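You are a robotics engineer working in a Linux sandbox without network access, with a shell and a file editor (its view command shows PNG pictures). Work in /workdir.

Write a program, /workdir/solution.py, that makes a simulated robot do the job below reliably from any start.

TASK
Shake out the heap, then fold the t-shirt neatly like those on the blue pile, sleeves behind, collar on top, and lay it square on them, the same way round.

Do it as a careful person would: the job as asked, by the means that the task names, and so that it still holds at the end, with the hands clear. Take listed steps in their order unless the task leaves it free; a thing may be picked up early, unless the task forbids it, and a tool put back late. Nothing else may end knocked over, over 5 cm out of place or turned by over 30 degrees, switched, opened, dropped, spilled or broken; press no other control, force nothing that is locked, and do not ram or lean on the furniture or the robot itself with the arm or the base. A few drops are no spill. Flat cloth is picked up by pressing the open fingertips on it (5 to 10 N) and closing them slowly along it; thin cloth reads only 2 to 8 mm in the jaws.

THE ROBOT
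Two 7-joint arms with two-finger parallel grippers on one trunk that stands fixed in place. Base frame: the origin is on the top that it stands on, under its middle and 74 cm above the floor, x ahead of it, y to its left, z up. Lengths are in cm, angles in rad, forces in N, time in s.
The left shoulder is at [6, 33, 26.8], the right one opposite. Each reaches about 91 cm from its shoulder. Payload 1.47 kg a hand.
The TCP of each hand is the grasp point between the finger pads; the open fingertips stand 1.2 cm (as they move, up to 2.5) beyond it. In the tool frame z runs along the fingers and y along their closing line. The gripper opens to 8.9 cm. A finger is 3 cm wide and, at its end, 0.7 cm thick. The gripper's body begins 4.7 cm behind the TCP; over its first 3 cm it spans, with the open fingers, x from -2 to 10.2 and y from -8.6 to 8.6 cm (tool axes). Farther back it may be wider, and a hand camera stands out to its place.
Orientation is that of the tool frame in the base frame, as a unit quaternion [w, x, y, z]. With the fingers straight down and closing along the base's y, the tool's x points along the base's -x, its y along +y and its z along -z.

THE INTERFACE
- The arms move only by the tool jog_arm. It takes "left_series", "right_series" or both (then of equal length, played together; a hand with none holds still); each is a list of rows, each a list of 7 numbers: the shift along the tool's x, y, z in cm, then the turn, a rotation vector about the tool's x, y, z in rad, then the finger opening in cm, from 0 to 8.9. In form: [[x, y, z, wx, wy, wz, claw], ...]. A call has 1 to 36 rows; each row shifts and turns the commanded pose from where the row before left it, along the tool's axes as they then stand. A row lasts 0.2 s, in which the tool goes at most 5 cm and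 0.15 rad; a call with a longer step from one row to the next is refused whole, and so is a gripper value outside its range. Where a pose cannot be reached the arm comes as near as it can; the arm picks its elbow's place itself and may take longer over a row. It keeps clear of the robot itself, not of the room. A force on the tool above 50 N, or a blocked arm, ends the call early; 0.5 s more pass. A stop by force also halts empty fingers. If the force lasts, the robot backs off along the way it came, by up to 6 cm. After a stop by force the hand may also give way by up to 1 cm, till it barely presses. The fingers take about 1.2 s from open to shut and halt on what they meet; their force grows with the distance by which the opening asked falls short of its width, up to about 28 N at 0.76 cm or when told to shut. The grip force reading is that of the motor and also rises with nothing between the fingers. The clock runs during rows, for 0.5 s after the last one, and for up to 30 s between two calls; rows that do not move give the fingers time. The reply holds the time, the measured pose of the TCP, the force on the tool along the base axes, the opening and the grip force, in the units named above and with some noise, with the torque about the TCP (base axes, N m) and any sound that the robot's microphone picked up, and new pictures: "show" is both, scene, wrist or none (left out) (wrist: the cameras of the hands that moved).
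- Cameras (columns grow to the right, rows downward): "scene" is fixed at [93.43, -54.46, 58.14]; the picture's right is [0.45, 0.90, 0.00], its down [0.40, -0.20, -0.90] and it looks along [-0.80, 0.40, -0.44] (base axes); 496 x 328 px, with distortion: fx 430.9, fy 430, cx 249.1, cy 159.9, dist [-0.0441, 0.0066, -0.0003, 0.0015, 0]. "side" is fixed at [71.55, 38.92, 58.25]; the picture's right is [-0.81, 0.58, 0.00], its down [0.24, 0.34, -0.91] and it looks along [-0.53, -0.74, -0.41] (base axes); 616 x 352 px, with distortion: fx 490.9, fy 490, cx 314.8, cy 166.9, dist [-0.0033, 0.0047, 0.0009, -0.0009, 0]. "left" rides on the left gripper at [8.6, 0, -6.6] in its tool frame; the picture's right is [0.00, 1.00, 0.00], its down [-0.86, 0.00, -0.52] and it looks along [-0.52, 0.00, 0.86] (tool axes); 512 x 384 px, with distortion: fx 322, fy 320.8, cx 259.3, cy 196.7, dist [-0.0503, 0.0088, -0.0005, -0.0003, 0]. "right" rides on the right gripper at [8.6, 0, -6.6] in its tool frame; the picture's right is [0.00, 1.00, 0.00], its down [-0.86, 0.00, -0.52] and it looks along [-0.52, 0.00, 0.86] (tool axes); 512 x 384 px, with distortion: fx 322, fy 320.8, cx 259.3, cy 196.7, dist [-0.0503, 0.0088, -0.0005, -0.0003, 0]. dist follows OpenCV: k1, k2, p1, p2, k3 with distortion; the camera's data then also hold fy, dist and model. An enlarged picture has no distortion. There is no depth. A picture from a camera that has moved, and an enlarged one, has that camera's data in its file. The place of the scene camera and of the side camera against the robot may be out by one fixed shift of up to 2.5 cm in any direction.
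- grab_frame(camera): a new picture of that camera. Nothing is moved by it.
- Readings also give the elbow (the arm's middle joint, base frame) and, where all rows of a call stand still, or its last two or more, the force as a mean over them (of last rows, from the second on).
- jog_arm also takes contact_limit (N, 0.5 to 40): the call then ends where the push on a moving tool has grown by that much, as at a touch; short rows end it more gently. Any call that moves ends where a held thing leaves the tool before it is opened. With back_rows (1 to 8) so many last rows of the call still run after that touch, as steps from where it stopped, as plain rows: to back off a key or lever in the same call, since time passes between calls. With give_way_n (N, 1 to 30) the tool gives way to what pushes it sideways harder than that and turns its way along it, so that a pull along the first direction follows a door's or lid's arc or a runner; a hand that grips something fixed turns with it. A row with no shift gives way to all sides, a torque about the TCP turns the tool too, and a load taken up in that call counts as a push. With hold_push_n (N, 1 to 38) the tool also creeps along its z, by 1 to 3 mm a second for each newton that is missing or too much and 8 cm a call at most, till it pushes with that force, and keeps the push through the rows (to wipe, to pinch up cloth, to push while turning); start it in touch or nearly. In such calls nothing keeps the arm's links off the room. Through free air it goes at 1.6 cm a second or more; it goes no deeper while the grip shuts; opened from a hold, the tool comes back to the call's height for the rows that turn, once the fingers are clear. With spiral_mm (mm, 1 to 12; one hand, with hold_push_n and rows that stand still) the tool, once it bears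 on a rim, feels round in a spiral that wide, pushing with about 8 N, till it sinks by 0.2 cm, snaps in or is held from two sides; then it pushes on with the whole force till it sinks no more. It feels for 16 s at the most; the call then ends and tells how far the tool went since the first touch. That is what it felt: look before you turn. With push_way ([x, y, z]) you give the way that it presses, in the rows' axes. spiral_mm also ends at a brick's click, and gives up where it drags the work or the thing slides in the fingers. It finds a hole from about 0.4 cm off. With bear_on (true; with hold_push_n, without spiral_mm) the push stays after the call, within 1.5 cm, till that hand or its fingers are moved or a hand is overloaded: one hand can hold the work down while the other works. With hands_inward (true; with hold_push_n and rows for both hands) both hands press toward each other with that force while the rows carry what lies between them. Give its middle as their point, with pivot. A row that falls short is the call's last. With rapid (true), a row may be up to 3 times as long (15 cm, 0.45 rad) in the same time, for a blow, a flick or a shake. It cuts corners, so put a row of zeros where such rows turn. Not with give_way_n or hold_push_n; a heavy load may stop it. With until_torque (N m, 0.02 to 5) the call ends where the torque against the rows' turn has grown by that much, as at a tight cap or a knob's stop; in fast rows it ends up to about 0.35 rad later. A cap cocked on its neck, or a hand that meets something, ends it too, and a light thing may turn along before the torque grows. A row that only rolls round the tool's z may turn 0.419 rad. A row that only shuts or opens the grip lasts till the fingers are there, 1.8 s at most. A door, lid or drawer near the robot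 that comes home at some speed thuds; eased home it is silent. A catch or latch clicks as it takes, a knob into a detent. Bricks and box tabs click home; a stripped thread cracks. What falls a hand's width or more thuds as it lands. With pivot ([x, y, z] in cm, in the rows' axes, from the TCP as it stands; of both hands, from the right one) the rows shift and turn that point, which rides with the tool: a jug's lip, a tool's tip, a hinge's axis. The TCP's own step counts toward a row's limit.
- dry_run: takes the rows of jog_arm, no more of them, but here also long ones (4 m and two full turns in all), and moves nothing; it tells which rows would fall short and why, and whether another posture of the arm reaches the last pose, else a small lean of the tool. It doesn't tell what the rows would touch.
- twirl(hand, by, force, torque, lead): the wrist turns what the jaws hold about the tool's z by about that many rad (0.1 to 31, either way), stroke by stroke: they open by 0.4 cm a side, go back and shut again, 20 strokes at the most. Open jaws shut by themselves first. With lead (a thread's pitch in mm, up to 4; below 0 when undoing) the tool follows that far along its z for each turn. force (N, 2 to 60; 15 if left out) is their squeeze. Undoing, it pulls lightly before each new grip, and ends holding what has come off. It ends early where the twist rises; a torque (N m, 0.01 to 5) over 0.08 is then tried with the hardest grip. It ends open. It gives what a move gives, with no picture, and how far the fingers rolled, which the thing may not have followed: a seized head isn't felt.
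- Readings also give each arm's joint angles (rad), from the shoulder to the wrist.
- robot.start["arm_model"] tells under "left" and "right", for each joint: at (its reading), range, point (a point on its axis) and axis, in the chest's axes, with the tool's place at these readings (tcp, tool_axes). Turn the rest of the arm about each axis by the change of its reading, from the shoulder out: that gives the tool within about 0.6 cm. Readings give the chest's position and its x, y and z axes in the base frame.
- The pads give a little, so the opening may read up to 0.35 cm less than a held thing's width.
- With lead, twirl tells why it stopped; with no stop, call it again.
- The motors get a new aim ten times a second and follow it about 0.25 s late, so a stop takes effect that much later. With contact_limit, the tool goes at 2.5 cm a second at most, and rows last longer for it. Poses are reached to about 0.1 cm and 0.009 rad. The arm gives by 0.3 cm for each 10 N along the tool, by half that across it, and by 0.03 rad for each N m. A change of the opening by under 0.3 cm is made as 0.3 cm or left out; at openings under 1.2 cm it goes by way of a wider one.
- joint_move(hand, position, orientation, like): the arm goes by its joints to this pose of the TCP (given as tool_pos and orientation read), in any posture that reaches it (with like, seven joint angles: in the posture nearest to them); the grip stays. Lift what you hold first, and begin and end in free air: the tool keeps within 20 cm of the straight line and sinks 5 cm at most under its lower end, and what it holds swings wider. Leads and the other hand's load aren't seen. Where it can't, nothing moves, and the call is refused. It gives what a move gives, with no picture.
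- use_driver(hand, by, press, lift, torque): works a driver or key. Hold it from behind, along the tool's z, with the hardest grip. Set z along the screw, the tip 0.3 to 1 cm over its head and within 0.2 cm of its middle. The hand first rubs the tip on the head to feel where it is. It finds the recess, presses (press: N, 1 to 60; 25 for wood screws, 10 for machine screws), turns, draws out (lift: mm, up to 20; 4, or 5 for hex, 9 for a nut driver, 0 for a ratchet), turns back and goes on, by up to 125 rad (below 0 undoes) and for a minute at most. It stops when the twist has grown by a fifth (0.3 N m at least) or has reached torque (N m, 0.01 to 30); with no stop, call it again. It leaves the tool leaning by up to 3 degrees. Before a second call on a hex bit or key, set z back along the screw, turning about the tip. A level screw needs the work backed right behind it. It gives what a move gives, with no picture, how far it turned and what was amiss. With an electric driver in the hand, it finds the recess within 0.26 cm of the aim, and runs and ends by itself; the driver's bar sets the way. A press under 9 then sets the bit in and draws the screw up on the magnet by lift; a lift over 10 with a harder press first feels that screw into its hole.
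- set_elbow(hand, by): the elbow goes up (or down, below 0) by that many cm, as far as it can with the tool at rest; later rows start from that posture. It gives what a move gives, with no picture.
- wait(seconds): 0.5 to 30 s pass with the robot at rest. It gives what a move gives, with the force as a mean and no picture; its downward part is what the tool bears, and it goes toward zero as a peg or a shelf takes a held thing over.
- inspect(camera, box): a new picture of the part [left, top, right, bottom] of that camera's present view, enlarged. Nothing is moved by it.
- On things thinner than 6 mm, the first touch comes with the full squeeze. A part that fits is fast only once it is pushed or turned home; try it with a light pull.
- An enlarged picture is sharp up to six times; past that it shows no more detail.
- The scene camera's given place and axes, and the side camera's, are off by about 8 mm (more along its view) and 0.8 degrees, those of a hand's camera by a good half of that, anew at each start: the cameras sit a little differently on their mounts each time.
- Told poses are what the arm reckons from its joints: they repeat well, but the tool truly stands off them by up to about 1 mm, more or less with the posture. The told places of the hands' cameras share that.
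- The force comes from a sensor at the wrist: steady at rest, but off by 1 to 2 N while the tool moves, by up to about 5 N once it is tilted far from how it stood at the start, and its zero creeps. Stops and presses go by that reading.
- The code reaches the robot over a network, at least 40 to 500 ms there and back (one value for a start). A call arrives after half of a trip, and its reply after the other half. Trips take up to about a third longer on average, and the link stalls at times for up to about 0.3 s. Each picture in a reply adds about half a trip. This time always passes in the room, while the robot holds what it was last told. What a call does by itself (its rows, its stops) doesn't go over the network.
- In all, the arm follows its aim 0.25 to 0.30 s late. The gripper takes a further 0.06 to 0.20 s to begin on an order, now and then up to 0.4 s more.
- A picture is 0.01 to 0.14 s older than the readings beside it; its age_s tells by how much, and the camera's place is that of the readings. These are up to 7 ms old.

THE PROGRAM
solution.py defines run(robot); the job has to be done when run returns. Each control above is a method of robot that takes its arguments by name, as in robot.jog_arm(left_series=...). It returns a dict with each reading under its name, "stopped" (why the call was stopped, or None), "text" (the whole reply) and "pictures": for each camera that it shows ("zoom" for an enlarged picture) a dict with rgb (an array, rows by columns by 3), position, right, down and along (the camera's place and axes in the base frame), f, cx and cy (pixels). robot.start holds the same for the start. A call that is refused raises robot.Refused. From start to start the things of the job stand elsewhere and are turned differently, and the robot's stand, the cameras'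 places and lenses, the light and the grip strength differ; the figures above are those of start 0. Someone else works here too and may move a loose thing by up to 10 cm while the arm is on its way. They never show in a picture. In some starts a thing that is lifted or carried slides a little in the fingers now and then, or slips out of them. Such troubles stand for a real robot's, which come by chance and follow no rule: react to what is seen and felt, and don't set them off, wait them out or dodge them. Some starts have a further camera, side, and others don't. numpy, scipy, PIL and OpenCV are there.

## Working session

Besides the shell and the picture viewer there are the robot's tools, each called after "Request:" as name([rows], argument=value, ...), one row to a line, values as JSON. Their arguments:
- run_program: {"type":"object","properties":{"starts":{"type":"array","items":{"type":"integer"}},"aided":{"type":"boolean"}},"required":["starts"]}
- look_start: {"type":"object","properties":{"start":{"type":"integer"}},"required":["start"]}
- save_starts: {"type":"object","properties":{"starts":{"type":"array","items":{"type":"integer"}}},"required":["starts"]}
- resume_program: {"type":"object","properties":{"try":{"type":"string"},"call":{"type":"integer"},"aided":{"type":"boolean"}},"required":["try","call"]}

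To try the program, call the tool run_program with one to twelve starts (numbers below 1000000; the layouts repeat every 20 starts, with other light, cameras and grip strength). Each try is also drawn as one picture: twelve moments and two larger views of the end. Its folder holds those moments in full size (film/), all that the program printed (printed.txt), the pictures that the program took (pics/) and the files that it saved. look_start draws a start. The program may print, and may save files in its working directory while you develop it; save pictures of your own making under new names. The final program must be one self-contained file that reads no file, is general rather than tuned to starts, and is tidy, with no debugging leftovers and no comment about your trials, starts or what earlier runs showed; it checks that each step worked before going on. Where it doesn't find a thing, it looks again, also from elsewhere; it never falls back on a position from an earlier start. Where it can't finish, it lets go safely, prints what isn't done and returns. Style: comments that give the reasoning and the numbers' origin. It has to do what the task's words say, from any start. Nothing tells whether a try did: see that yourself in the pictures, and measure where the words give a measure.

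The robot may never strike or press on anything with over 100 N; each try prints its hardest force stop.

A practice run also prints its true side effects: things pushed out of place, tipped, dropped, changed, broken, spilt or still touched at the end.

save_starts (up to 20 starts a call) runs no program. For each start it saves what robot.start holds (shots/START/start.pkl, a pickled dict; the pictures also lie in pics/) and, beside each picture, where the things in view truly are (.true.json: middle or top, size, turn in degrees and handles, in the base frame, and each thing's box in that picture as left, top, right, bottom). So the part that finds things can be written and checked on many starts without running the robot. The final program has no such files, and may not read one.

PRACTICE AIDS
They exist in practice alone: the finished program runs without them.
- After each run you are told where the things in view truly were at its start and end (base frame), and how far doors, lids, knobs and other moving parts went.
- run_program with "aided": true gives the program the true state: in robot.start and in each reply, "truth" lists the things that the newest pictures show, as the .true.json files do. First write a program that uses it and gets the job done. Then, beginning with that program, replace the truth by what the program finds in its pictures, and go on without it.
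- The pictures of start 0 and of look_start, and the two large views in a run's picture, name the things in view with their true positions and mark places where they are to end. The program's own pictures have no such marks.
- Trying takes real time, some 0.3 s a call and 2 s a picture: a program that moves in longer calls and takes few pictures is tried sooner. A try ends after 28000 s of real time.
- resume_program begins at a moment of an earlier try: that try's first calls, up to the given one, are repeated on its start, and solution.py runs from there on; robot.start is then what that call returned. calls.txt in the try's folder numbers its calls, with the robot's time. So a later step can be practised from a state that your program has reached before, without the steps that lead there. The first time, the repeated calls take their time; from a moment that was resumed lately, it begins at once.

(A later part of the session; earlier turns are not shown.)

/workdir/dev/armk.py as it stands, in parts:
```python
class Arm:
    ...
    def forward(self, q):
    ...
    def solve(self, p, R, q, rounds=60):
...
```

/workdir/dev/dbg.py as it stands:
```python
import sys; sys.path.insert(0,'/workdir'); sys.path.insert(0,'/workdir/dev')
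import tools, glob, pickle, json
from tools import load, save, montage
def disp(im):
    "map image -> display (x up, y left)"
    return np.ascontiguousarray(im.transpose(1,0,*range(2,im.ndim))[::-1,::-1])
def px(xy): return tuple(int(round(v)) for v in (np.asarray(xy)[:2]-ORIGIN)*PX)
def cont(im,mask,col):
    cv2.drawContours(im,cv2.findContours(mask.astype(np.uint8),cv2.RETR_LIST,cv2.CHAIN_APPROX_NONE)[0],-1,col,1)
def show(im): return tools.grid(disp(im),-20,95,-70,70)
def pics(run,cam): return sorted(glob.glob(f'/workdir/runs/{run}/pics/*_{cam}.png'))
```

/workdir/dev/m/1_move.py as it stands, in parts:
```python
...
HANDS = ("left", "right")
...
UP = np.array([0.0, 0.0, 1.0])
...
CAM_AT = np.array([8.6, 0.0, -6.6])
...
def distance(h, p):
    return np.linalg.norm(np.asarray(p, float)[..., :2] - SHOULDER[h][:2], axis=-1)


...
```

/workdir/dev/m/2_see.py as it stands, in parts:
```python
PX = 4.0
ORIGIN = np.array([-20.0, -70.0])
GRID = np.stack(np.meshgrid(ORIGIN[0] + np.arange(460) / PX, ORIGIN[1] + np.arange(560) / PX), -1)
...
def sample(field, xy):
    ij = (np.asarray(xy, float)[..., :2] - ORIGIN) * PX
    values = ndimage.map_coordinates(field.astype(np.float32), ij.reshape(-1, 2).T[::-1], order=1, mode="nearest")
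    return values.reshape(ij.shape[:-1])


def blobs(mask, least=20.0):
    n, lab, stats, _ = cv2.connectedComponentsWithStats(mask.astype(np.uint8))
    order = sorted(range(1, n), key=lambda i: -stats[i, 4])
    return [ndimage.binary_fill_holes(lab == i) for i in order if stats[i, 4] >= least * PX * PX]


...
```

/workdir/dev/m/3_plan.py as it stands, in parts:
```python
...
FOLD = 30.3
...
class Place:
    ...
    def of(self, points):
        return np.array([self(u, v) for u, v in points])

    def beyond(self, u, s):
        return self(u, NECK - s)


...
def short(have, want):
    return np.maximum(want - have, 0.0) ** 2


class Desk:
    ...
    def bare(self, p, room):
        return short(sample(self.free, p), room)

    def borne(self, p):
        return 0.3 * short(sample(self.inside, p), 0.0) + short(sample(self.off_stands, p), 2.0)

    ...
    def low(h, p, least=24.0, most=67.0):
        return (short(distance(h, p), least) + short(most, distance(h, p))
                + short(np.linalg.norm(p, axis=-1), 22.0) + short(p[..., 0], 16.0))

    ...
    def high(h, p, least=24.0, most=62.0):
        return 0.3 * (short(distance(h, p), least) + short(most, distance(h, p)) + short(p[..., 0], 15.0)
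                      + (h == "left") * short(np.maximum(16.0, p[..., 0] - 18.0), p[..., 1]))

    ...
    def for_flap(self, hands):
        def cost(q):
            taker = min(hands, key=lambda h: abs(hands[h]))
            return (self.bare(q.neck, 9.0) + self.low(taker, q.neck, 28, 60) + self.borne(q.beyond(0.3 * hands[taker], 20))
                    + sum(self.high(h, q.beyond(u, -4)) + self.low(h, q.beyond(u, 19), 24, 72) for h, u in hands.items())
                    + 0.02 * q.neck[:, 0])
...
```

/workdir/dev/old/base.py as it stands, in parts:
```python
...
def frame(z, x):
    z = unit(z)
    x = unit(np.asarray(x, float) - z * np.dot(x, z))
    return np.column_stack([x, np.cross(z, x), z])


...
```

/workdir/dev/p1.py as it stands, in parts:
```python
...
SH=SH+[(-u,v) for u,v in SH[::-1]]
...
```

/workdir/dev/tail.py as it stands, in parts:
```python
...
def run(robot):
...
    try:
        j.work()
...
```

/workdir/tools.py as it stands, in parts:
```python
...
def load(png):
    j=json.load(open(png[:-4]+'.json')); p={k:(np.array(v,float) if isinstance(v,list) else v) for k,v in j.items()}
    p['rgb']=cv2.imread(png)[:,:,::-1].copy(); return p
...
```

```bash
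        self.go(ridge(pile, -7.5, top + 49, (0, 0.6 * under), 2), ridge(pile, 15.5, top + 29, (0.2, 1.2), 3),
                {"n": 2}, ridge(pile, -7, top + 7, (0.7, 0.7), 3), ridge(pile, -14.2, top + 2.8, (0.7, 0.7), 2))
        back = {h: self.pos(h) - 5 * self.rot(h)[:, 2] for h in HANDS}
        lean = {h: yaw_and_lean(self.rot(h))[1] for h in HANDS}
        self.go({h: to(claw=2.5) for h in HANDS}, {**{h: to(back[h], lean=lean[h]) for h in HANDS}, "v": 1.5},
                {h: to(back[h] + 14 * UP, lean=lean[h]) for h in HANDS})

    def check(self):
        self.go({"right": to([34, -30, 38], 0.0), "left": to(self.pos("left") + 12 * UP)}, {"right": ASIDE["right"]})
        view = self.look("left", self.desk.pile(0, 48), 52, 0.0, self.desk.top + 1)
        return True

    def settle(self):
        held = [h for h in HANDS if self.holds(h)]
        free = [h for h in HANDS if h not in held[-1:]]
        self.release(free)

    def work(self):
        views = self.survey()
        for attempt in range(TRIES):
            try:
                if not any(map(self.holds, HANDS)):
                    self.take_from_table(views if attempt == 0 else self.overview())
                self.take_other_sleeve(self.hold_diagonal())
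                lying = self.take_middle(self.spread(self.take_hem()))
                self.lay_on_pile(*self.take_side(self.cross_fold(lying)))
                if self.check():
                    return
            except Trouble as trouble:
                say("Starting again:", trouble)
                self.settle()


TRIES = 3


def run(robot):
    Job(robot).work()
E
cd .. && cat > tail.py <<'E'


import time, traceback
_w0 = time.time(); _job = [None]
def say(*a):
    j = _job[0]; r = j.last
    with open("log.txt", "a") as f:
        print("[t %.1f w %.0f]" % (r["t"], time.time() - _w0), *a, "|", *["%s %s o%.2f" % (h[0], np.round(j.pos(h)).astype(int).tolist(), r[h + "_opening"]) for h in HANDS], file=f)
def _snap(self, h):
    r = self.robot.grab_frame(camera=h); self.shots = getattr(self, "shots", 0) + 1
    for t in r.get("truth", []):
        if t["name"] == "blue t-shirt":
            say("T", h[0], t["own_corners"], t["neck"], t["lies_open"], t["top_z"])
    return r["pictures"][h]
Arms.snap = _snap
def _traced(name):
    f = getattr(Job, name)
    def g(self, *a, **k):
        out = f(self, *a, **k)
        say("-", name, out if isinstance(out, bool) else "")
        if name in SCENE: self.robot.grab_frame(camera="scene")
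        return out
    setattr(Job, name, g)
SCENE = ("hold_out", "lay_on_pile", "check")
for _n in ("pinch", "hang", "hold_out", "take_other_sleeve", "take_hem", "spread", "cross_fold", "lay_on_pile", "check"):
    _traced(_n)
def run(robot):
    _job[0] = j = Job(robot)
    try:
        j.work()
    except Exception:
        say("CRASH", traceback.format_exc()[-600:])
E
cat > mk <<'E'
#!/bin/bash
cd /workdir/dev; cat m/*.py > main.py; cat main.py "$@" > ../solution.py
E
chmod +x mk; ./mk tail.py
cat > p1.py <<'E'
exec(open('/workdir/dev/main.py').read()); exec(open('/workdir/dev/dbg.py').read())
def truth_pile(sid):
    T=sum([json.load(open(f))['things'] for f in glob.glob(f'/workdir/shots/{sid}/pics/*.true.json')],[])
    t=max([t for t in T if t['name'].startswith('folded')],key=lambda t:t['centre'][2])
    a=np.radians(t['yaw']+90); return Place(np.array(t['centre'][:2])+15*heading(a),a)
def desk_of(sid):
    run=f'010_start{sid}' if glob.glob(f'/workdir/runs/010_start{sid}') else f'004_start{sid}'
    V=[TopView(load(pics(run,c)[1]),1.5) for c in HANDS]
    return Desk(table_top(V),truth_pile(sid),3.9),V
SH=[(24,0),(24,41),(31,40),(35.5,56),(23,60),(14.3,63.4),(7.3,66.2),(0,64)]
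SH=SH+[(-u,v) for u,v in SH[::-1]]
def base_img(d):
    im=np.zeros(GRID.shape[:2]+(3,),np.uint8); im[:]=(90,60,40); im[d.table]=190; im[d.off_pile<0]=(50,70,170); im[d.off_stands<0]=255
    return im
def poly(im,P,col): cv2.polylines(im,[np.array([px(p) for p in P])],True,col,2)
if __name__=='__main__':
    ims=[];S=[int(a) for a in sys.argv[1:]]
    for s in S:
        d,_=desk_of(s); im=base_img(d); f=lambda q:(np.round(q.neck).astype(int).tolist(),round(np.degrees(q.collar)))
        near="right" if d.pile.up[1]<0.35 else "left"
        tl,tr=d.for_tip('left'),d.for_tip('right'); fl=d.for_flap({'right':-27.5,'left':49.5}); fr=d.for_flap({'left':27.5,'right':-49.5}); he=d.for_hem(66); sp=d.for_spread(); cf=d.for_cross_fold(near)
        print(s,'tip',f(tl),f(tr),'flap',f(fl),f(fr),'hem',f(he),'spread',f(sp),'cross',f(cf))
        poly(im,[fl.beyond(49.5,-4),fl.neck,fl.beyond(-27.5,-4)],(255,0,255)); poly(im,[he.beyond(24,0),he.beyond(-24,0)],(0,160,0))
        poly(im,sp.of(SH),(255,255,0)); poly(im,cf.of([(u,max(v,FOLD)) for u,v in SH]),(255,0,0))
        for u in (20,-20): cv2.circle(im,px(sp(u,FOLD)),6,(255,255,0),-1)
        for v in (56,32): cv2.circle(im,px(cf(-HALF,v)),6,(255,0,0),-1)
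        ims.append(show(im))
    save('../v/o.jpg',montage(ims,4,(420,345),S))
E
time python3 p1.py 0 9 14 17 4 1 2 5 8 12 15 19
```

```text
0 tip ([32, -14], 278) ([32, -16], 94) flap ([40, -12], 160) ([19, -19], 180) hem ([24, -14], 192) spread ([22, -4], 200) cross ([26, 3], 144)
9 tip ([31, -18], 278) ([31, -20], 94) flap ([39, -18], 164) ([19, -19], 180) hem ([25, -16], 188) spread ([19, -6], 176) cross ([24, 0], 144)
14 tip ([31, -14], 270) ([34, -17], 90) flap ([34, -33], 188) ([19, -19], 180) hem ([24, -23], 184) spread ([19, -14], 184) cross ([26, 1], 148)
17 tip ([31, -18], 286) ([32, -20], 90) flap ([38, -17], 164) ([19, -19], 180) hem ([24, -14], 192) spread ([17, -5], 180) cross ([25, 1], 144)
4 tip ([32, -14], 278) ([34, -16], 90) flap ([41, -12], 160) ([19, -19], 180) hem ([24, -14], 192) spread ([18, -4], 184) cross ([27, 4], 144)
1 tip ([32, -12], 270) ([36, -9], 90) flap ([39, -29], 176) ([19, -19], 180) hem ([30, -14], 200) spread ([21, -13], 180) cross ([21, -5], 192)
2 tip ([32, -12], 270) ([36, -9], 90) flap ([38, -30], 176) ([19, -19], 180) hem ([30, -14], 196) spread ([22, -12], 180) cross ([21, -5], 192)
5 tip ([32, -12], 270) ([36, -10], 90) flap ([37, -31], 176) ([19, -19], 180) hem ([36, -13], 172) spread ([19, -14], 184) cross ([22, -4], 192)
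8 tip ([32, -12], 270) ([36, -9], 90) flap ([37, -28], 172) ([19, -19], 180) hem ([27, -14], 196) spread ([18, -14], 184) cross ([19, -4], 188)
12 tip ([32, -12], 270) ([36, -9], 90) flap ([38, -30], 176) ([19, -19], 180) hem ([30, -14], 196) spread ([23, -12], 176) cross ([22, -4], 192)
15 tip ([32, -12], 270) ([36, -10], 90) flap ([38, -30], 176) ([19, -19], 180) hem ([30, -14], 196) spread ([20, -6], 188) cross ([21, -5], 192)
19 tip ([32, -12], 270) ([36, -10], 90) flap ([38, -30], 176) ([19, -19], 180) hem ([28, -14], 192) spread ([19, -14], 184) cross ([21, -4], 188)
real	0m14.700s
user	0m13.243s
sys	0m1.568s
```

View /workdir/v/o.jpg

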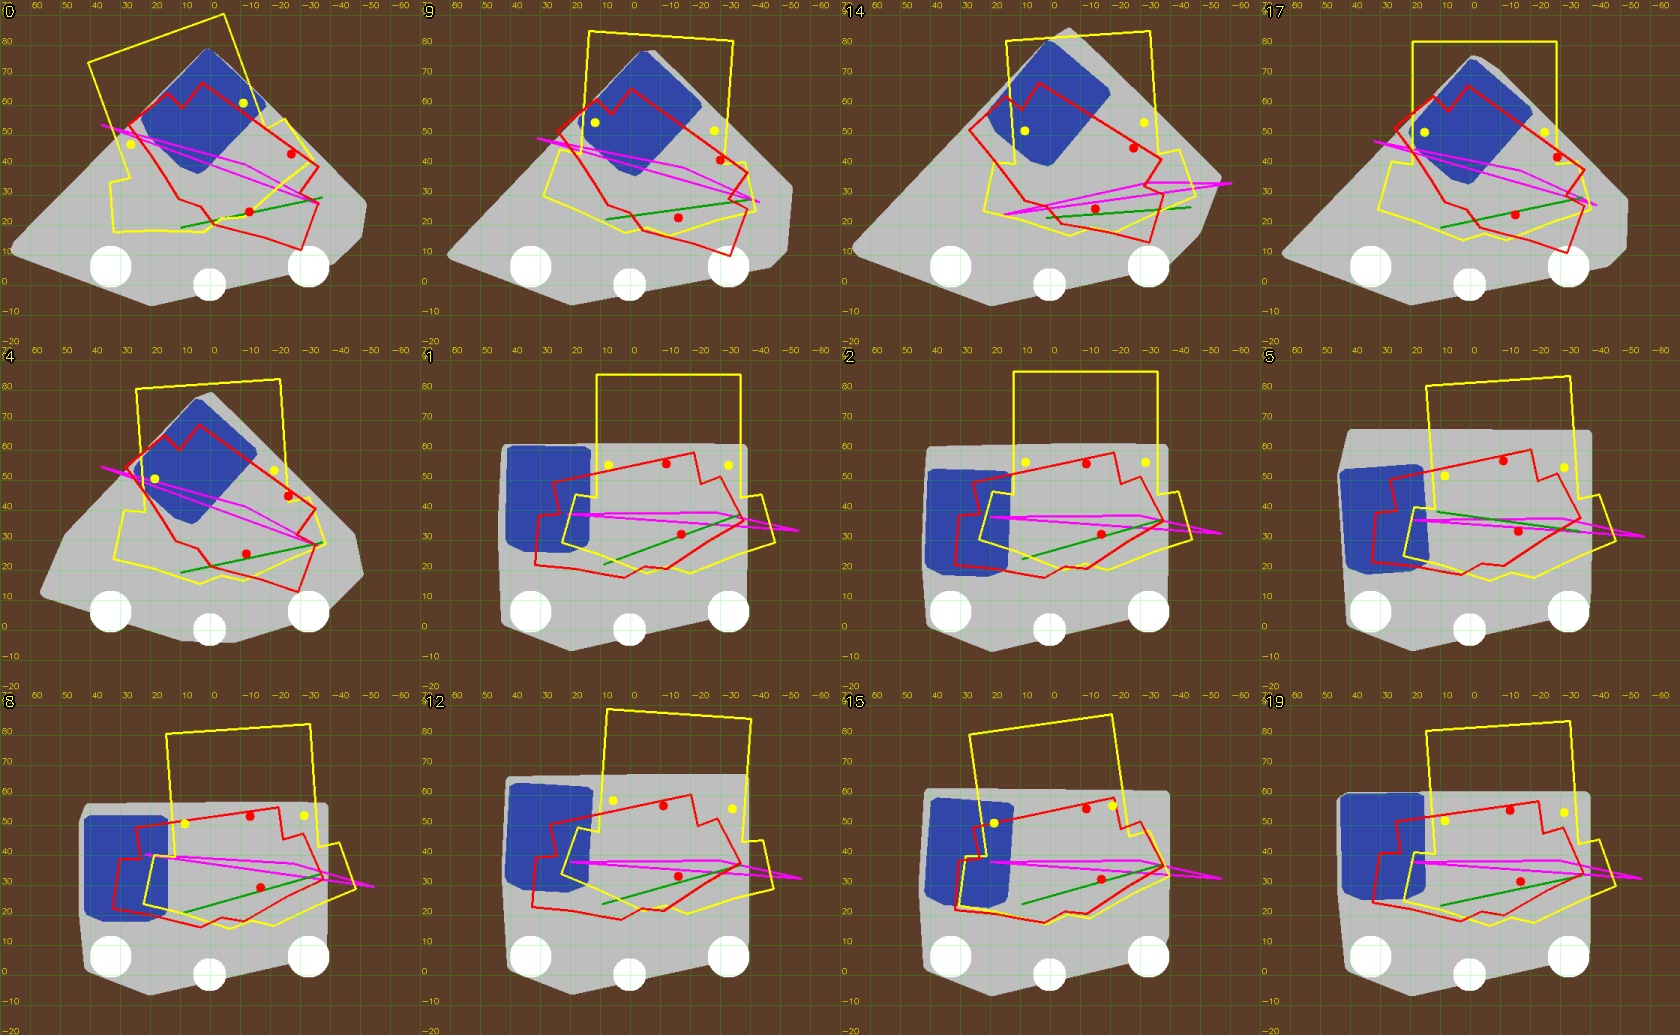

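```bash
cd /workdir/dev && python3 - <<'E'
import re
s=open('m/3_plan.py').read()
s=s.replace('''        return 0.3 * (short(distance(h, p), least) + short(most, distance(h, p)) + short(p[..., 0], 15.0)
                      + (h == "left") * short(np.maximum(16.0, p[..., 0] - 18.0), p[..., 1]))''','''        return 0.3 * (short(distance(h, p), least) + short(most, distance(h, p)) + short(p[..., 0], 10.0)
                      + 3 * short(np.linalg.norm(p, axis=-1), 21.0)
                      + (h == "left") * short(np.maximum(18.0, p[..., 0] - 12.0), p[..., 1]))''')
s=s.replace("return (self.bare(q.neck, 9.0) + self.low(taker, q.neck, 28, 60) + self.borne(q.beyond(0.3 * hands[taker], 20))",
"return (self.bare(q.neck, 9.0) + short(sample(self.off_pile, q.neck), 15.0) + self.low(taker, q.neck, 28, 60)\n                    + self.borne(q.beyond(0.3 * hands[taker], 20))")
open('m/3_plan.py','w').write(s)
E
./mk tail.py
cat > mock2.py <<'E'
import sys,os,inspect
exec(open('/workdir/dev/p1.py').read().split("if __name__")[0]); exec(open('/workdir/dev/armk.py').read())
def segd(a,b,c,d):
    t=np.linspace(0,1,8)[:,None]; return np.linalg.norm((a+t*(b-a))[:,None]-(c+t*(d-c))[None],axis=-1).min()
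def fill(P):
    m=np.zeros(GRID.shape[:2],np.uint8); cv2.fillPoly(m,[np.round((np.asarray(P)-ORIGIN)*PX).astype(np.int32)],1); return m>0
def frames(): return {f.function:f.frame.f_locals for f in inspect.stack(0)[::-1]}
def say(*a):
    if 'Starting' in str(a[0]): print('   ',*a)
class Mock:
    class Refused(Exception): pass
    def __init__(s,sid):
        s.sid=sid; s.start=d=pickle.load(open(f'/workdir/shots/{sid}/start.pkl','rb')); s.r=dict(d); s.n=0
        s.A={h:Arm(d['arm_model'][h],np.array(d['chest position'])) for h in HANDS}
        s.q={h:np.array(d[h+'_joint angles']) for h in HANDS}
        s.P={h:s.A[h].forward(s.q[h])[:2] for h in HANDS}
        s.desk,s.V=desk_of(sid); s.heap=blobs(s.V[0].blue|s.V[1].blue,100)[1]; s.t=0
        s.panel=(np.array([.08,-.94,-.33]),-66.3) if s.desk.pile.up[1]>.35 else (np.array([.75,-.574,-.326]),-57.)
    def out(s,why=None):
        for h in HANDS:
            p,R=s.P[h]; x,y,z,w=Rotation.from_matrix(R).as_quat()
            s.r[h+'_tool_pos']=p.tolist(); s.r[h+'_orientation']=[w,x,y,z]
        s.r['stopped']=why; return dict(s.r)
    def check(s):
        C={}
        for h in HANDS:
            at,M,pts,_=s.A[h].forward(s.q[h]); C[h]=[pts[0],pts[3],pts[5],pts[6],at-5*M[:,2],at-7*M[:,2]+6*M[:,0]]
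        pan=min(s.panel[0]@p-s.panel[1] for p in C['left'][1:])
        gap=min(segd(*C['left'][i:i+2],*C['right'][j:j+2]) for i in range(5) for j in range(5))
        pole=min(segd(*C[h][i:i+2],np.zeros(3),100*UP) for i in range(5) for h in HANDS)
        return pan,gap,pole
    def jog_arm(s,left_series=None,right_series=None,**kw):
        ser={'left':left_series,'right':right_series}; worst={h:0 for h in HANDS}; cl=[]; dq=0; why=None; F=frames(); j7=0
        for i in range(len(left_series or right_series)):
            s.t+=.2
            for h in HANDS:
                if ser[h]:
                    r=np.array(ser[h][i]); p,R=s.P[h]; k=3 if kw.get('rapid') else 1
                    assert np.linalg.norm(r[:3])<=5*k and np.linalg.norm(r[3:6])<=.15*k
                    s.P[h]=(p+R@r[:3],R@Rotation.from_rotvec(r[3:6]).as_matrix()); s.r[h+'_opening']=max(r[6],.4)
                    q0=s.q[h].copy(); q0[2]*=0.9
                    q,e=s.A[h].solve(*s.P[h],q0,25); dq=max(dq,np.abs(q-s.q[h]).max()/k); s.q[h]=q; worst[h]=max(worst[h],e); j7=max(j7,abs(q[6]))
            cl.append(s.check())
            if 'stretch' in F and np.linalg.norm(s.P['left'][0]-s.P['right'][0])>{86:78,76:67,52:45}.get(F['stretch']['most'],42.5): why='as much as was asked'; break
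        cl=np.min(cl,0); s.n+=1; s.t+=.7
        bad=max(worst.values())>0.5 or cl[0]<16 or cl[1]<17 or cl[2]<13 or dq>0.45 or j7>2.9
        if bad: print('  ',s.n,'/'.join([k for k in F if hasattr(Job,k) and k not in('work','go')]),'ik',*[round(w,1) for w in worst.values()],'pan %.0f gap %.0f pole %.0f'%tuple(cl),'dq %.2f j7 %.1f'%(dq,j7),*[np.round(s.P[h][0]).astype(int) for h in HANDS])
        return s.out(why)
    def joint_move(s,hand,position,orientation,like):
        w,x,y,z=orientation; s.P[hand]=(np.array(position),Rotation.from_quat([x,y,z,w]).as_matrix())
        s.q[hand],e=s.A[hand].solve(*s.P[hand],like,200); return s.out()
    def grab_frame(s,camera):
        F=frames(); p,R=s.P[camera]; pic=dict(s.start['pictures'][camera])
        pic.update(position=p+R@CAM_AT,right=R[:,1],down=R@[-.856,0,-.517],along=R@[-.517,0,.856])
        uv=np.stack(np.meshgrid(np.arange(0,512,2),np.arange(0,384,2)),-1).reshape(-1,2)
        K=np.array([[pic["f"],0,pic["cx"]],[0,pic.get("fy",pic["f"]),pic["cy"]],[0,0,1.0]])
        n=cv2.undistortPoints(uv.astype(float).reshape(-1,1,2),K,np.asarray(pic["dist"],float))[:,0]; r=n[:,:1]*pic["right"]+n[:,1:]*pic["down"]+pic["along"]
        at=lambda m,z: sample(m,pic['position']+r*((z-pic['position'][2])/np.minimum(r[:,2],-.01))[:,None])>.5
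        m=s.heap
        if 'find_corner' in F: L=F['find_corner']; o=L['out']; t=np.array([-o[1],o[0]]); m=fill([L['near'],L['near']-14*o+12*t,L['near']-14*o-12*t])
        elif 'take_middle' in F: m=fill(F['take_middle']['q'].of(SH))
        elif 'take_side' in F: m=fill(F['take_side']['q'].of([(u,max(v,FOLD)) for u,v in SH]))
        elif 'check' in F: m=s.desk.off_pile<0
        im=np.zeros((len(r),3),np.uint8); im[:]=(140,90,50); im[at(s.desk.table,0)]=190; im[at(m,.5)|at(s.desk.off_pile<0,3.9)|at(s.desk.off_pile<0,0)]=(50,70,170)
        pic['rgb']=cv2.resize(im.reshape(192,256,3),(512,384)); return dict(s.out(),pictures={camera:pic})
TRIES=1
for sid in map(int,sys.argv[1:]):
    print(sid); m=Mock(sid); run(m); print('   calls',m.n,'t %.0f'%m.t)
E
python3 p1.py 0 9 14 17 4 1 8 15 | cut -c1-200; (python3 mock2.py 0 14 17 > /tmp/m1 2>&1 & python3 mock2.py 8 12 15 > /tmp/m2 2>&1; wait); cat /tmp/m1 /tmp/m2
```

```text
0 tip ([32, -14], 278) ([32, -16], 94) flap ([36, -18], 168) ([20, -16], 176) hem ([26, -13], 200) spread ([20, -2], 200) cross ([24, 1], 148)
9 tip ([31, -18], 278) ([31, -20], 94) flap ([33, -24], 168) ([20, -16], 176) hem ([25, -16], 188) spread ([23, -2], 156) cross ([24, -1], 144)
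14 tip ([31, -14], 270) ([34, -17], 90) flap ([34, -32], 184) ([20, -16], 176) hem ([24, -23], 184) spread ([21, -11], 180) cross ([26, 1], 148)
17 tip ([31, -18], 286) ([32, -20], 90) flap ([33, -21], 168) ([20, -16], 176) hem ([24, -14], 192) spread ([17, -2], 168) cross ([22, -1], 148)
4 tip ([32, -14], 278) ([34, -16], 90) flap ([37, -17], 168) ([20, -16], 176) hem ([24, -13], 192) spread ([17, -3], 180) cross ([23, 1], 152)
1 tip ([32, -12], 270) ([36, -9], 90) flap ([35, -31], 180) ([20, -16], 176) hem ([28, -13], 192) spread ([17, -4], 188) cross ([21, -5], 192)
8 tip ([32, -12], 270) ([36, -9], 90) flap ([35, -31], 180) ([20, -16], 176) hem ([27, -14], 196) spread ([15, -3], 188) cross ([18, -3], 192)
15 tip ([32, -12], 270) ([36, -10], 90) flap ([35, -31], 180) ([20, -16], 176) hem ([28, -14], 192) spread ([18, -4], 184) cross ([21, -5], 192)
0
   10 hold_diagonal/take_lowest/hang/shake ik 0.0 0 pan 11 gap 50 pole 21 dq 0.21 j7 0.1 [ 31 -10  88] [ 36 -53  42]
   12 hold_diagonal/take_lowest ik 0.0 0 pan 12 gap 48 pole 21 dq 0.14 j7 0.3 [29 14 52] [ 36 -53  42]
   13 hold_diagonal/take_lowest/take_corner/find_corner/look ik 0 0.0 pan 12 gap 26 pole 28 dq 0.10 j7 0.7 [29 14 52] [ 32 -14  35]
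   14 hold_diagonal/take_lowest/take_corner/pinch ik 0 0.0 pan 12 gap 27 pole 28 dq 0.12 j7 1.0 [29 14 52] [ 31 -13   8]
   15 hold_diagonal/take_lowest/take_corner/pinch ik 0 0.0 pan 12 gap 38 pole 29 dq 0.02 j7 1.0 [29 14 52] [ 31 -13   3]
   16 hold_diagonal/take_lowest/take_corner/pinch ik 0 0.0 pan 12 gap 40 pole 29 dq 0.01 j7 1.0 [29 14 52] [ 31 -13   3]
   17 hold_diagonal/hold_out ik 0.0 0.0 pan 12 gap 28 pole 29 dq 0.23 j7 1.0 [49 16 56] [ 39 -33  56]
   18 hold_diagonal/hold_out/stretch ik 0.0 0.0 pan 15 gap 43 pole 33 dq 0.02 j7 1.3 [52 30 56] [ 36 -47  56]
   19 take_other_sleeve/shake ik 0.0 0.0 pan 15 gap 66 pole 34 dq 0.07 j7 1.3 [52 30 56] [ 36 -47  56]
   20 take_other_sleeve ik 0.0 0.0 pan 14 gap 34 pole 31 dq 0.18 j7 1.4 [63 13 16] [ 54 -30  16]
   26 take_hem/hold_out ik 0.0 0.0 pan 14 gap 33 pole 22 dq 0.16 j7 0.8 [24 11 64] [ 40 -33  64]
   27 take_hem/hold_out/stretch ik 0.0 0.0 pan 12 gap 41 pole 22 dq 0.01 j7 0.9 [20 21 64] [ 43 -42  64]
   28 take_hem/shake ik 0.0 0.0 pan 10 gap 52 pole 24 dq 0.12 j7 1.0 [20 21 64] [ 43 -42  64]
   29 take_hem ik 0.0 0.0 pan 8 gap 38 pole 15 dq 0.14 j7 1.1 [44 17 15] [ 59 -24  15]
   36 take_hem/take_corner/find_corner/look ik 0.0 0 pan 8 gap 33 pole 20 dq 0.11 j7 0.8 [20  4 35] [ 35 -31   3]
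   37 take_hem/take_corner/pinch ik 0.0 0 pan 8 gap 33 pole 20 dq 0.13 j7 0.3 [21  7  8] [ 35 -31   3]
   40 spread/hold_out ik 0.0 0.0 pan 7 gap 32 pole 21 dq 0.19 j7 1.6 [29 20 70] [ 41 -13  70]
   41 spread/hold_out/stretch ik 0.0 0.0 pan 9 gap 33 pole 27 dq 0.01 j7 1.6 [27 25 70] [ 43 -18  70]
   42 spread/shake ik 0.0 0.0 pan 7 gap 42 pole 31 dq 0.08 j7 1.6 [27 25 70] [ 43 -18  70]
   43 spread ik 0.0 0.0 pan 5 gap 38 pole 19 dq 0.14 j7 1.7 [55 34 22] [71 -7 22]
   46 take_middle/look ik 0.0 0 pan 13 gap 30 pole 17 dq 0.24 j7 1.3 [30  5 44] [83 -3 11]
   47 take_middle/pinch ik 0.0 0 pan 9 gap 30 pole 19 dq 0.21 j7 1.2 [44 29  8] [83 -3 11]
   55 cross_fold ik 0.0 0.0 pan 13 gap 26 pole 31 dq 0.13 j7 1.4 [35 27 42] [45 -9 42]
   56 cross_fold/stretch ik 0.0 0.0 pan 13 gap 27 pole 32 dq 0.01 j7 1.3 [34 29 42] [ 45 -11  42]
   57 cross_fold ik 0.0 0.0 pan 11 gap 26 pole 17 dq 0.10 j7 1.6 [54  8 15] [ 32 -27  15]
   70 check ik 0.0 0.0 pan 22 gap 17 pole 21 dq 0.21 j7 0.8 [38 -4 37] [ 36 -53  42]
   calls 71 t 219
14
   15 take_from_table/hand_over/take_corner/find_corner/look ik 0.0 0 pan 15 gap 35 pole 21 dq 0.11 j7 0.1 [ 32 -14  34] [ 36 -53  42]
   20 hold_diagonal/take_lowest/hang/shake ik 0.0 0 pan 11 gap 51 pole 22 dq 0.21 j7 0.0 [ 31 -10  88] [ 36 -53  42]
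   22 hold_diagonal/take_lowest ik 0.0 0 pan 13 gap 48 pole 21 dq 0.13 j7 0.3 [31 14 52] [ 36 -53  42]
   23 hold_diagonal/take_lowest/take_corner/find_corner/look ik 0 0.0 pan 13 gap 26 pole 28 dq 0.10 j7 0.7 [31 14 52] [ 32 -14  35]
   24 hold_diagonal/take_lowest/take_corner/pinch ik 0 0.0 pan 13 gap 27 pole 28 dq 0.12 j7 0.9 [31 14 52] [ 31 -13   8]
   25 hold_diagonal/take_lowest/take_corner/pinch ik 0 0.0 pan 13 gap 39 pole 29 dq 0.02 j7 0.9 [31 14 52] [ 31 -13   3]
   26 hold_diagonal/take_lowest/take_corner/pinch ik 0 0.0 pan 13 gap 40 pole 29 dq 0.01 j7 0.8 [31 14 52] [ 31 -13   3]
   27 hold_diagonal/hold_out ik 0.0 0.0 pan 13 gap 28 pole 29 dq 0.24 j7 0.9 [42  5 56] [ 39 -44  56]
   30 take_other_sleeve ik 0.0 0.0 pan 13 gap 33 pole 30 dq 0.15 j7 1.2 [56  4 16] [ 53 -40  16]
   36 take_hem/hold_out ik 0.0 0.0 pan 16 gap 34 pole 20 dq 0.20 j7 0.7 [29  2 64] [ 33 -44  64]
   37 take_hem/hold_out/stretch ik 0.0 0.0 pan 13 gap 39 pole 20 dq 0.02 j7 0.9 [29 13 64] [ 33 -54  64]
   38 take_hem/shake ik 0.0 0.0 pan 12 gap 48 pole 27 dq 0.09 j7 1.0 [29 13 64] [ 33 -54  64]
   39 take_hem ik 0.0 0.0 pan 12 gap 38 pole 19 dq 0.11 j7 0.9 [50  3 15] [ 53 -41  15]
   46 take_hem/take_corner/find_corner/look ik 0.0 0 pan 5 gap 37 pole 21 dq 0.20 j7 0.8 [22  3 34] [ 29 -41   3]
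   47 take_hem/take_corner/pinch ik 0.0 0 pan 7 gap 31 pole 21 dq 0.17 j7 0.5 [26 -1  8] [ 29 -41   3]
   50 spread/hold_out ik 0.0 0.0 pan 11 gap 32 pole 22 dq 0.23 j7 1.5 [37  8 70] [ 37 -28  70]
   51 spread/hold_out/stretch ik 0.0 0.0 pan 13 gap 33 pole 25 dq 0.02 j7 1.5 [37 13 70] [ 37 -33  70]
   52 spread/shake ik 0.0 0.0 pan 13 gap 41 pole 29 dq 0.07 j7 1.5 [37 13 70] [ 37 -33  70]
   53 spread ik 0.0 0.0 pan 11 gap 38 pole 18 dq 0.13 j7 1.6 [67 12 22] [ 67 -32  22]
   67 cross_fold ik 0.0 0.0 pan 11 gap 34 pole 19 dq 0.11 j7 2.5 [52 10 19] [ 30 -26  19]
   80 check ik 0.0 0.0 pan 26 gap 15 pole 22 dq 0.19 j7 0.8 [41 -7 37] [ 36 -53  42]
   calls 81 t 249
17
   10 hold_diagonal/take_lowest/hang/shake ik 0.0 0 pan 13 gap 46 pole 21 dq 0.20 j7 0.0 [ 30 -14  88] [ 36 -53  42]
   12 hold_diagonal/take_lowest ik 0.0 0 pan 12 gap 45 pole 20 dq 0.15 j7 0.1 [23  9 52] [ 36 -53  42]
   13 hold_diagonal/take_lowest/take_corner/find_corner/look ik 0 0.0 pan 12 gap 26 pole 24 dq 0.10 j7 0.7 [23  9 52] [ 34 -17  35]
   14 hold_diagonal/take_lowest/take_corner/pinch ik 0 0.0 pan 12 gap 26 pole 24 dq 0.13 j7 1.3 [23  9 52] [ 31 -17   8]
   15 hold_diagonal/take_lowest/take_corner/pinch ik 0 0.0 pan 12 gap 36 pole 24 dq 0.02 j7 1.3 [23  9 52] [ 31 -17   3]
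   16 hold_diagonal/take_lowest/take_corner/pinch ik 0 0.0 pan 12 gap 36 pole 24 dq 0.00 j7 1.3 [23  9 52] [ 31 -17   3]
   17 hold_diagonal/hold_out ik 0.0 0.0 pan 12 gap 26 pole 24 dq 0.24 j7 1.3 [46 13 56] [ 36 -36  56]
   20 take_other_sleeve ik 0.0 0.0 pan 15 gap 35 pole 30 dq 0.17 j7 1.7 [60 10 16] [ 51 -33  16]
   26 take_hem/hold_out ik 0.0 0.0 pan 14 gap 35 pole 22 dq 0.19 j7 0.7 [25 10 64] [ 35 -35  64]
   27 take_hem/hold_out/stretch ik 0.0 0.0 pan 12 gap 42 pole 22 dq 0.02 j7 0.7 [23 20 64] [ 37 -46  64]
   28 take_hem/shake ik 0.0 0.0 pan 10 gap 53 pole 27 dq 0.11 j7 0.8 [23 20 64] [ 37 -46  64]
   29 take_hem ik 0.0 0.0 pan 8 gap 38 pole 18 dq 0.14 j7 0.8 [46 13 15] [ 55 -30  15]
   36 take_hem/take_corner/find_corner/look ik 0.0 0 pan 7 gap 35 pole 21 dq 0.12 j7 0.6 [21  5 35] [ 30 -33   3]
   37 take_hem/take_corner/pinch ik 0.0 0 pan 7 gap 32 pole 21 dq 0.12 j7 0.4 [22  6  8] [ 30 -33   3]
   40 spread/hold_out ik 0.0 0.0 pan 7 gap 31 pole 22 dq 0.22 j7 1.9 [36 12 70] [ 29 -23  70]
   41 spread/hold_out/stretch ik 0.0 0.0 pan 12 gap 32 pole 26 dq 0.01 j7 1.9 [37 17 70] [ 28 -28  70]
   42 spread/shake ik 0.0 0.0 pan 12 gap 41 pole 29 dq 0.08 j7 1.8 [37 17 70] [ 28 -28  70]
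   43 spread ik 0.0 0.0 pan 9 gap 38 pole 22 dq 0.13 j7 2.1 [64 11 25] [ 54 -33  25]
   46 take_middle/look ik 0.0 0 pan 11 gap 34 pole 18 dq 0.23 j7 1.3 [29 -2 44] [ 70 -36  11]
   47 take_middle/pinch ik 0.0 0 pan 11 gap 34 pole 19 dq 0.22 j7 1.4 [50 11  8] [ 70 -36  11]
   55 cross_fold ik 0.0 0.0 pan 16 gap 30 pole 31 dq 0.12 j7 1.4 [40 12 42] [ 36 -30  42]
   56 cross_fold/stretch ik 0.0 0.0 pan 16 gap 31 pole 32 dq 0.01 j7 1.3 [40 12 42] [ 36 -31  42]
   57 cross_fold ik 0.0 0.0 pan 9 gap 29 pole 17 dq 0.13 j7 1.7 [53  5 13] [ 31 -31  13]
   70 check ik 0.0 0.0 pan 23 gap 16 pole 19 dq 0.20 j7 0.8 [35 -7 37] [ 36 -53  42]
   calls 71 t 218
8
   1 survey/look ik 0.0 0 pan 10 gap 34 pole 27 dq 0.27 j7 1.8 [38 29 43] [ 40 -30  56]
   2 take_from_table ik 0 0.0 pan 10 gap 62 pole 34 dq 0.12 j7 0.6 [38 29 43] [ 36 -53  42]
   3 take_from_table/look ik 0.0 0 pan 11 gap 50 pole 27 dq 0.08 j7 0.3 [40 -1 42] [ 36 -53  42]
   19 take_other_sleeve ik 0.0 0.0 pan 15 gap 34 pole 31 dq 0.16 j7 1.1 [55  5 16] [ 55 -39  16]
   27 take_hem/shake ik 0.0 0.0 pan 14 gap 51 pole 25 dq 0.11 j7 1.0 [23 20 64] [ 41 -45  64]
   28 take_hem ik 0.0 0.0 pan 12 gap 38 pole 17 dq 0.14 j7 1.0 [46 15 15] [ 58 -28  15]
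   35 take_hem/take_corner/find_corner/look ik 0.0 0 pan 8 gap 35 pole 21 dq 0.12 j7 0.8 [21  5 35] [ 34 -33   3]
   36 take_hem/take_corner/pinch ik 0.0 0 pan 9 gap 32 pole 21 dq 0.12 j7 0.4 [22  5  8] [ 34 -33   3]
   39 spread/hold_out ik 0.0 0.0 pan 12 gap 32 pole 22 dq 0.20 j7 1.7 [28 17 70] [ 33 -19  70]
   40 spread/hold_out/stretch ik 0.0 0.0 pan 15 gap 33 pole 26 dq 0.01 j7 1.7 [28 22 70] [ 34 -23  70]
   41 spread/shake ik 0.0 0.0 pan 15 gap 42 pole 30 dq 0.08 j7 1.6 [28 22 70] [ 34 -23  70]
   42 spread ik 0.0 0.0 pan 10 gap 38 pole 17 dq 0.12 j7 1.7 [57 25 22] [ 63 -19  22]
   45 take_middle/look ik 0.0 0 pan 15 gap 31 pole 14 dq 0.24 j7 1.3 [27  2 44] [ 77 -17  11]
   46 take_middle/pinch ik 0.0 0 pan 14 gap 32 pole 16 dq 0.22 j7 1.1 [41 20  8] [ 77 -17  11]
   54 cross_fold ik 0.0 0.0 pan 14 gap 36 pole 33 dq 0.13 j7 1.6 [32 18 42] [ 43 -23  42]
   55 cross_fold/stretch ik 0.0 0.0 pan 14 gap 37 pole 33 dq 0.01 j7 1.6 [32 18 42] [ 43 -23  42]
   56 cross_fold ik 0.0 0.0 pan 5 gap 37 pole 16 dq 0.12 j7 1.8 [42 25  8] [ 51 -17   8]
   60 take_side/check_pile/look ik 0.0 0 pan 13 gap 66 pole 31 dq 0.13 j7 1.1 [38 28 43] [ 36 -53  42]
   61 take_side/look ik 0.0 0 pan 12 gap 43 pole 12 dq 0.11 j7 0.8 [29  0 42] [ 36 -53  42]
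   62 take_side/pinch ik 0.0 0.0 pan 16 gap 17 pole 14 dq 0.19 j7 1.3 [ 51 -10   8] [ 27 -15   8]
   65 lay_on_pile ik 0.0 0.0 pan 27 gap 14 pole 20 dq 0.25 j7 1.1 [51 20 57] [26 20 57]
   66 lay_on_pile ik 0.0 0.0 pan 25 gap 14 pole 17 dq 0.23 j7 1.1 [51 14  7] [26 14  7]
   69 check/look ik 0.0 0 pan 10 gap 65 pole 32 dq 0.20 j7 0.4 [38 28 43] [ 36 -53  42]
   calls 69 t 208
12
   1 survey/look ik 0.0 0 pan 11 gap 34 pole 27 dq 0.27 j7 1.8 [44 28 42] [ 40 -30  56]
   2 take_from_table ik 0 0.0 pan 11 gap 62 pole 34 dq 0.12 j7 0.6 [44 28 42] [ 36 -53  42]
   3 take_from_table/look ik 0.0 0 pan 12 gap 51 pole 29 dq 0.10 j7 0.3 [48 -2 42] [ 36 -53  42]
   19 take_other_sleeve ik 0.0 0.0 pan 15 gap 34 pole 31 dq 0.16 j7 1.1 [55  5 16] [ 55 -39  16]
   28 take_hem ik 0.0 0.0 pan 14 gap 37 pole 23 dq 0.14 j7 1.0 [51 13 15] [ 57 -31  15]
   35 take_hem/take_corner/find_corner/look ik 0.0 0 pan 8 gap 38 pole 24 dq 0.14 j7 0.9 [25  7 35] [ 32 -32   3]
   36 take_hem/take_corner/pinch ik 0.0 0 pan 9 gap 33 pole 24 dq 0.12 j7 0.6 [26  7  8] [ 32 -32   3]
   39 spread/hold_out ik 0.0 0.0 pan 12 gap 32 pole 24 dq 0.21 j7 1.7 [30 16 70] [ 35 -20  70]
   40 spread/hold_out/stretch ik 0.0 0.0 pan 16 gap 33 pole 26 dq 0.01 j7 1.7 [30 21 70] [ 36 -24  70]
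   41 spread/shake ik 0.0 0.0 pan 16 gap 41 pole 30 dq 0.08 j7 1.6 [30 21 70] [ 36 -24  70]
   42 spread ik 0.0 0.0 pan 11 gap 38 pole 17 dq 0.12 j7 1.7 [59 24 22] [ 65 -19  22]
   46 take_middle/pinch ik 0.0 0 pan 16 gap 31 pole 17 dq 0.22 j7 1.1 [43 19  8] [ 78 -18  11]
   55 cross_fold/stretch ik 0.0 0.0 pan 16 gap 37 pole 32 dq 0.01 j7 1.5 [33 17 42] [ 45 -24  42]
   56 cross_fold ik 0.0 0.0 pan 6 gap 36 pole 19 dq 0.11 j7 1.7 [47 24  8] [ 56 -18   8]
   60 take_side/check_pile/look ik 0.0 0 pan 13 gap 66 pole 32 dq 0.14 j7 1.1 [42 27 42] [ 36 -53  42]
   61 take_side/look ik 0.0 0 pan 13 gap 45 pole 16 dq 0.11 j7 0.8 [34 -1 42] [ 36 -53  42]
   65 lay_on_pile ik 0.0 0.0 pan 30 gap 14 pole 23 dq 0.23 j7 1.0 [61 19 57] [36 20 57]
   66 lay_on_pile ik 0.0 0.0 pan 31 gap 14 pole 22 dq 0.14 j7 1.0 [60 12  7] [36 13  7]
   67 lay_on_pile ik 0.0 0.0 pan 48 gap 13 pole 25 dq 0.18 j7 0.8 [60  9 25] [35 10 25]
   68 check ik 0.0 0.0 pan 40 gap 15 pole 27 dq 0.17 j7 0.6 [60  9 37] [ 36 -53  42]
   69 check/look ik 0.0 0 pan 11 gap 66 pole 33 dq 0.31 j7 0.4 [42 27 42] [ 36 -53  42]
   calls 69 t 207
15
   1 survey/look ik 0.0 0 pan 9 gap 34 pole 27 dq 0.28 j7 1.8 [39 28 42] [ 40 -30  56]
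   2 take_from_table ik 0 0.0 pan 9 gap 62 pole 34 dq 0.12 j7 0.6 [39 28 42] [ 36 -53  42]
   3 take_from_table/look ik 0.0 0 pan 9 gap 51 pole 28 dq 0.08 j7 0.3 [37  3 42] [ 36 -53  42]
   4 take_from_table/pinch ik 0.0 0 pan 16 gap 50 pole 28 dq 0.12 j7 2.1 [41  4  8] [ 36 -53  42]
   19 take_other_sleeve ik 0.0 0.0 pan 15 gap 34 pole 31 dq 0.16 j7 1.1 [55  5 16] [ 55 -39  16]
   27 take_hem/shake ik 0.0 0.0 pan 16 gap 52 pole 29 dq 0.10 j7 1.0 [27 20 64] [ 41 -46  64]
   28 take_hem ik 0.0 0.0 pan 14 gap 38 pole 21 dq 0.14 j7 1.0 [50 13 15] [ 59 -30  15]
   35 take_hem/take_corner/find_corner/look ik 0.0 0 pan 8 gap 37 pole 23 dq 0.14 j7 0.9 [24  6 35] [ 34 -33   3]
   36 take_hem/take_corner/pinch ik 0.0 0 pan 9 gap 33 pole 23 dq 0.13 j7 0.5 [26  6  8] [ 34 -33   3]
   39 spread/hold_out ik 0.0 0.0 pan 13 gap 32 pole 24 dq 0.20 j7 1.7 [33 15 70] [ 35 -21  70]
   42 spread ik 0.0 0.0 pan 12 gap 38 pole 19 dq 0.12 j7 1.7 [62 21 22] [ 65 -23  22]
   56 cross_fold ik 0.0 0.0 pan 6 gap 36 pole 20 dq 0.11 j7 1.8 [48 23  8] [ 54 -19   8]
   60 take_side/check_pile/look ik 0.0 0 pan 12 gap 66 pole 31 dq 0.14 j7 1.2 [39 27 42] [ 36 -53  42]
   61 take_side/look ik 0.0 0 pan 12 gap 45 pole 15 dq 0.11 j7 0.8 [33 -1 42] [ 36 -53  42]
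   62 take_side/pinch ik 0.0 0.0 pan 19 gap 17 pole 17 dq 0.18 j7 1.2 [ 54 -12   8] [ 30 -16   8]
   65 lay_on_pile ik 0.0 0.0 pan 29 gap 14 pole 23 dq 0.23 j7 1.1 [55 18 57] [31 20 57]
   66 lay_on_pile ik 0.0 0.0 pan 29 gap 14 pole 20 dq 0.18 j7 1.1 [55 12  7] [30 13  7]
   67 lay_on_pile ik 0.0 0.0 pan 46 gap 15 pole 21 dq 0.24 j7 0.9 [55  8 25] [30 10 25]
   68 check ik 0.0 0.0 pan 37 gap 17 pole 24 dq 0.17 j7 0.7 [55  8 37] [ 36 -53  42]
   69 check/look ik 0.0 0 pan 10 gap 65 pole 32 dq 0.26 j7 0.4 [39 27 42] [ 36 -53  42]
   calls 69 t 209
```

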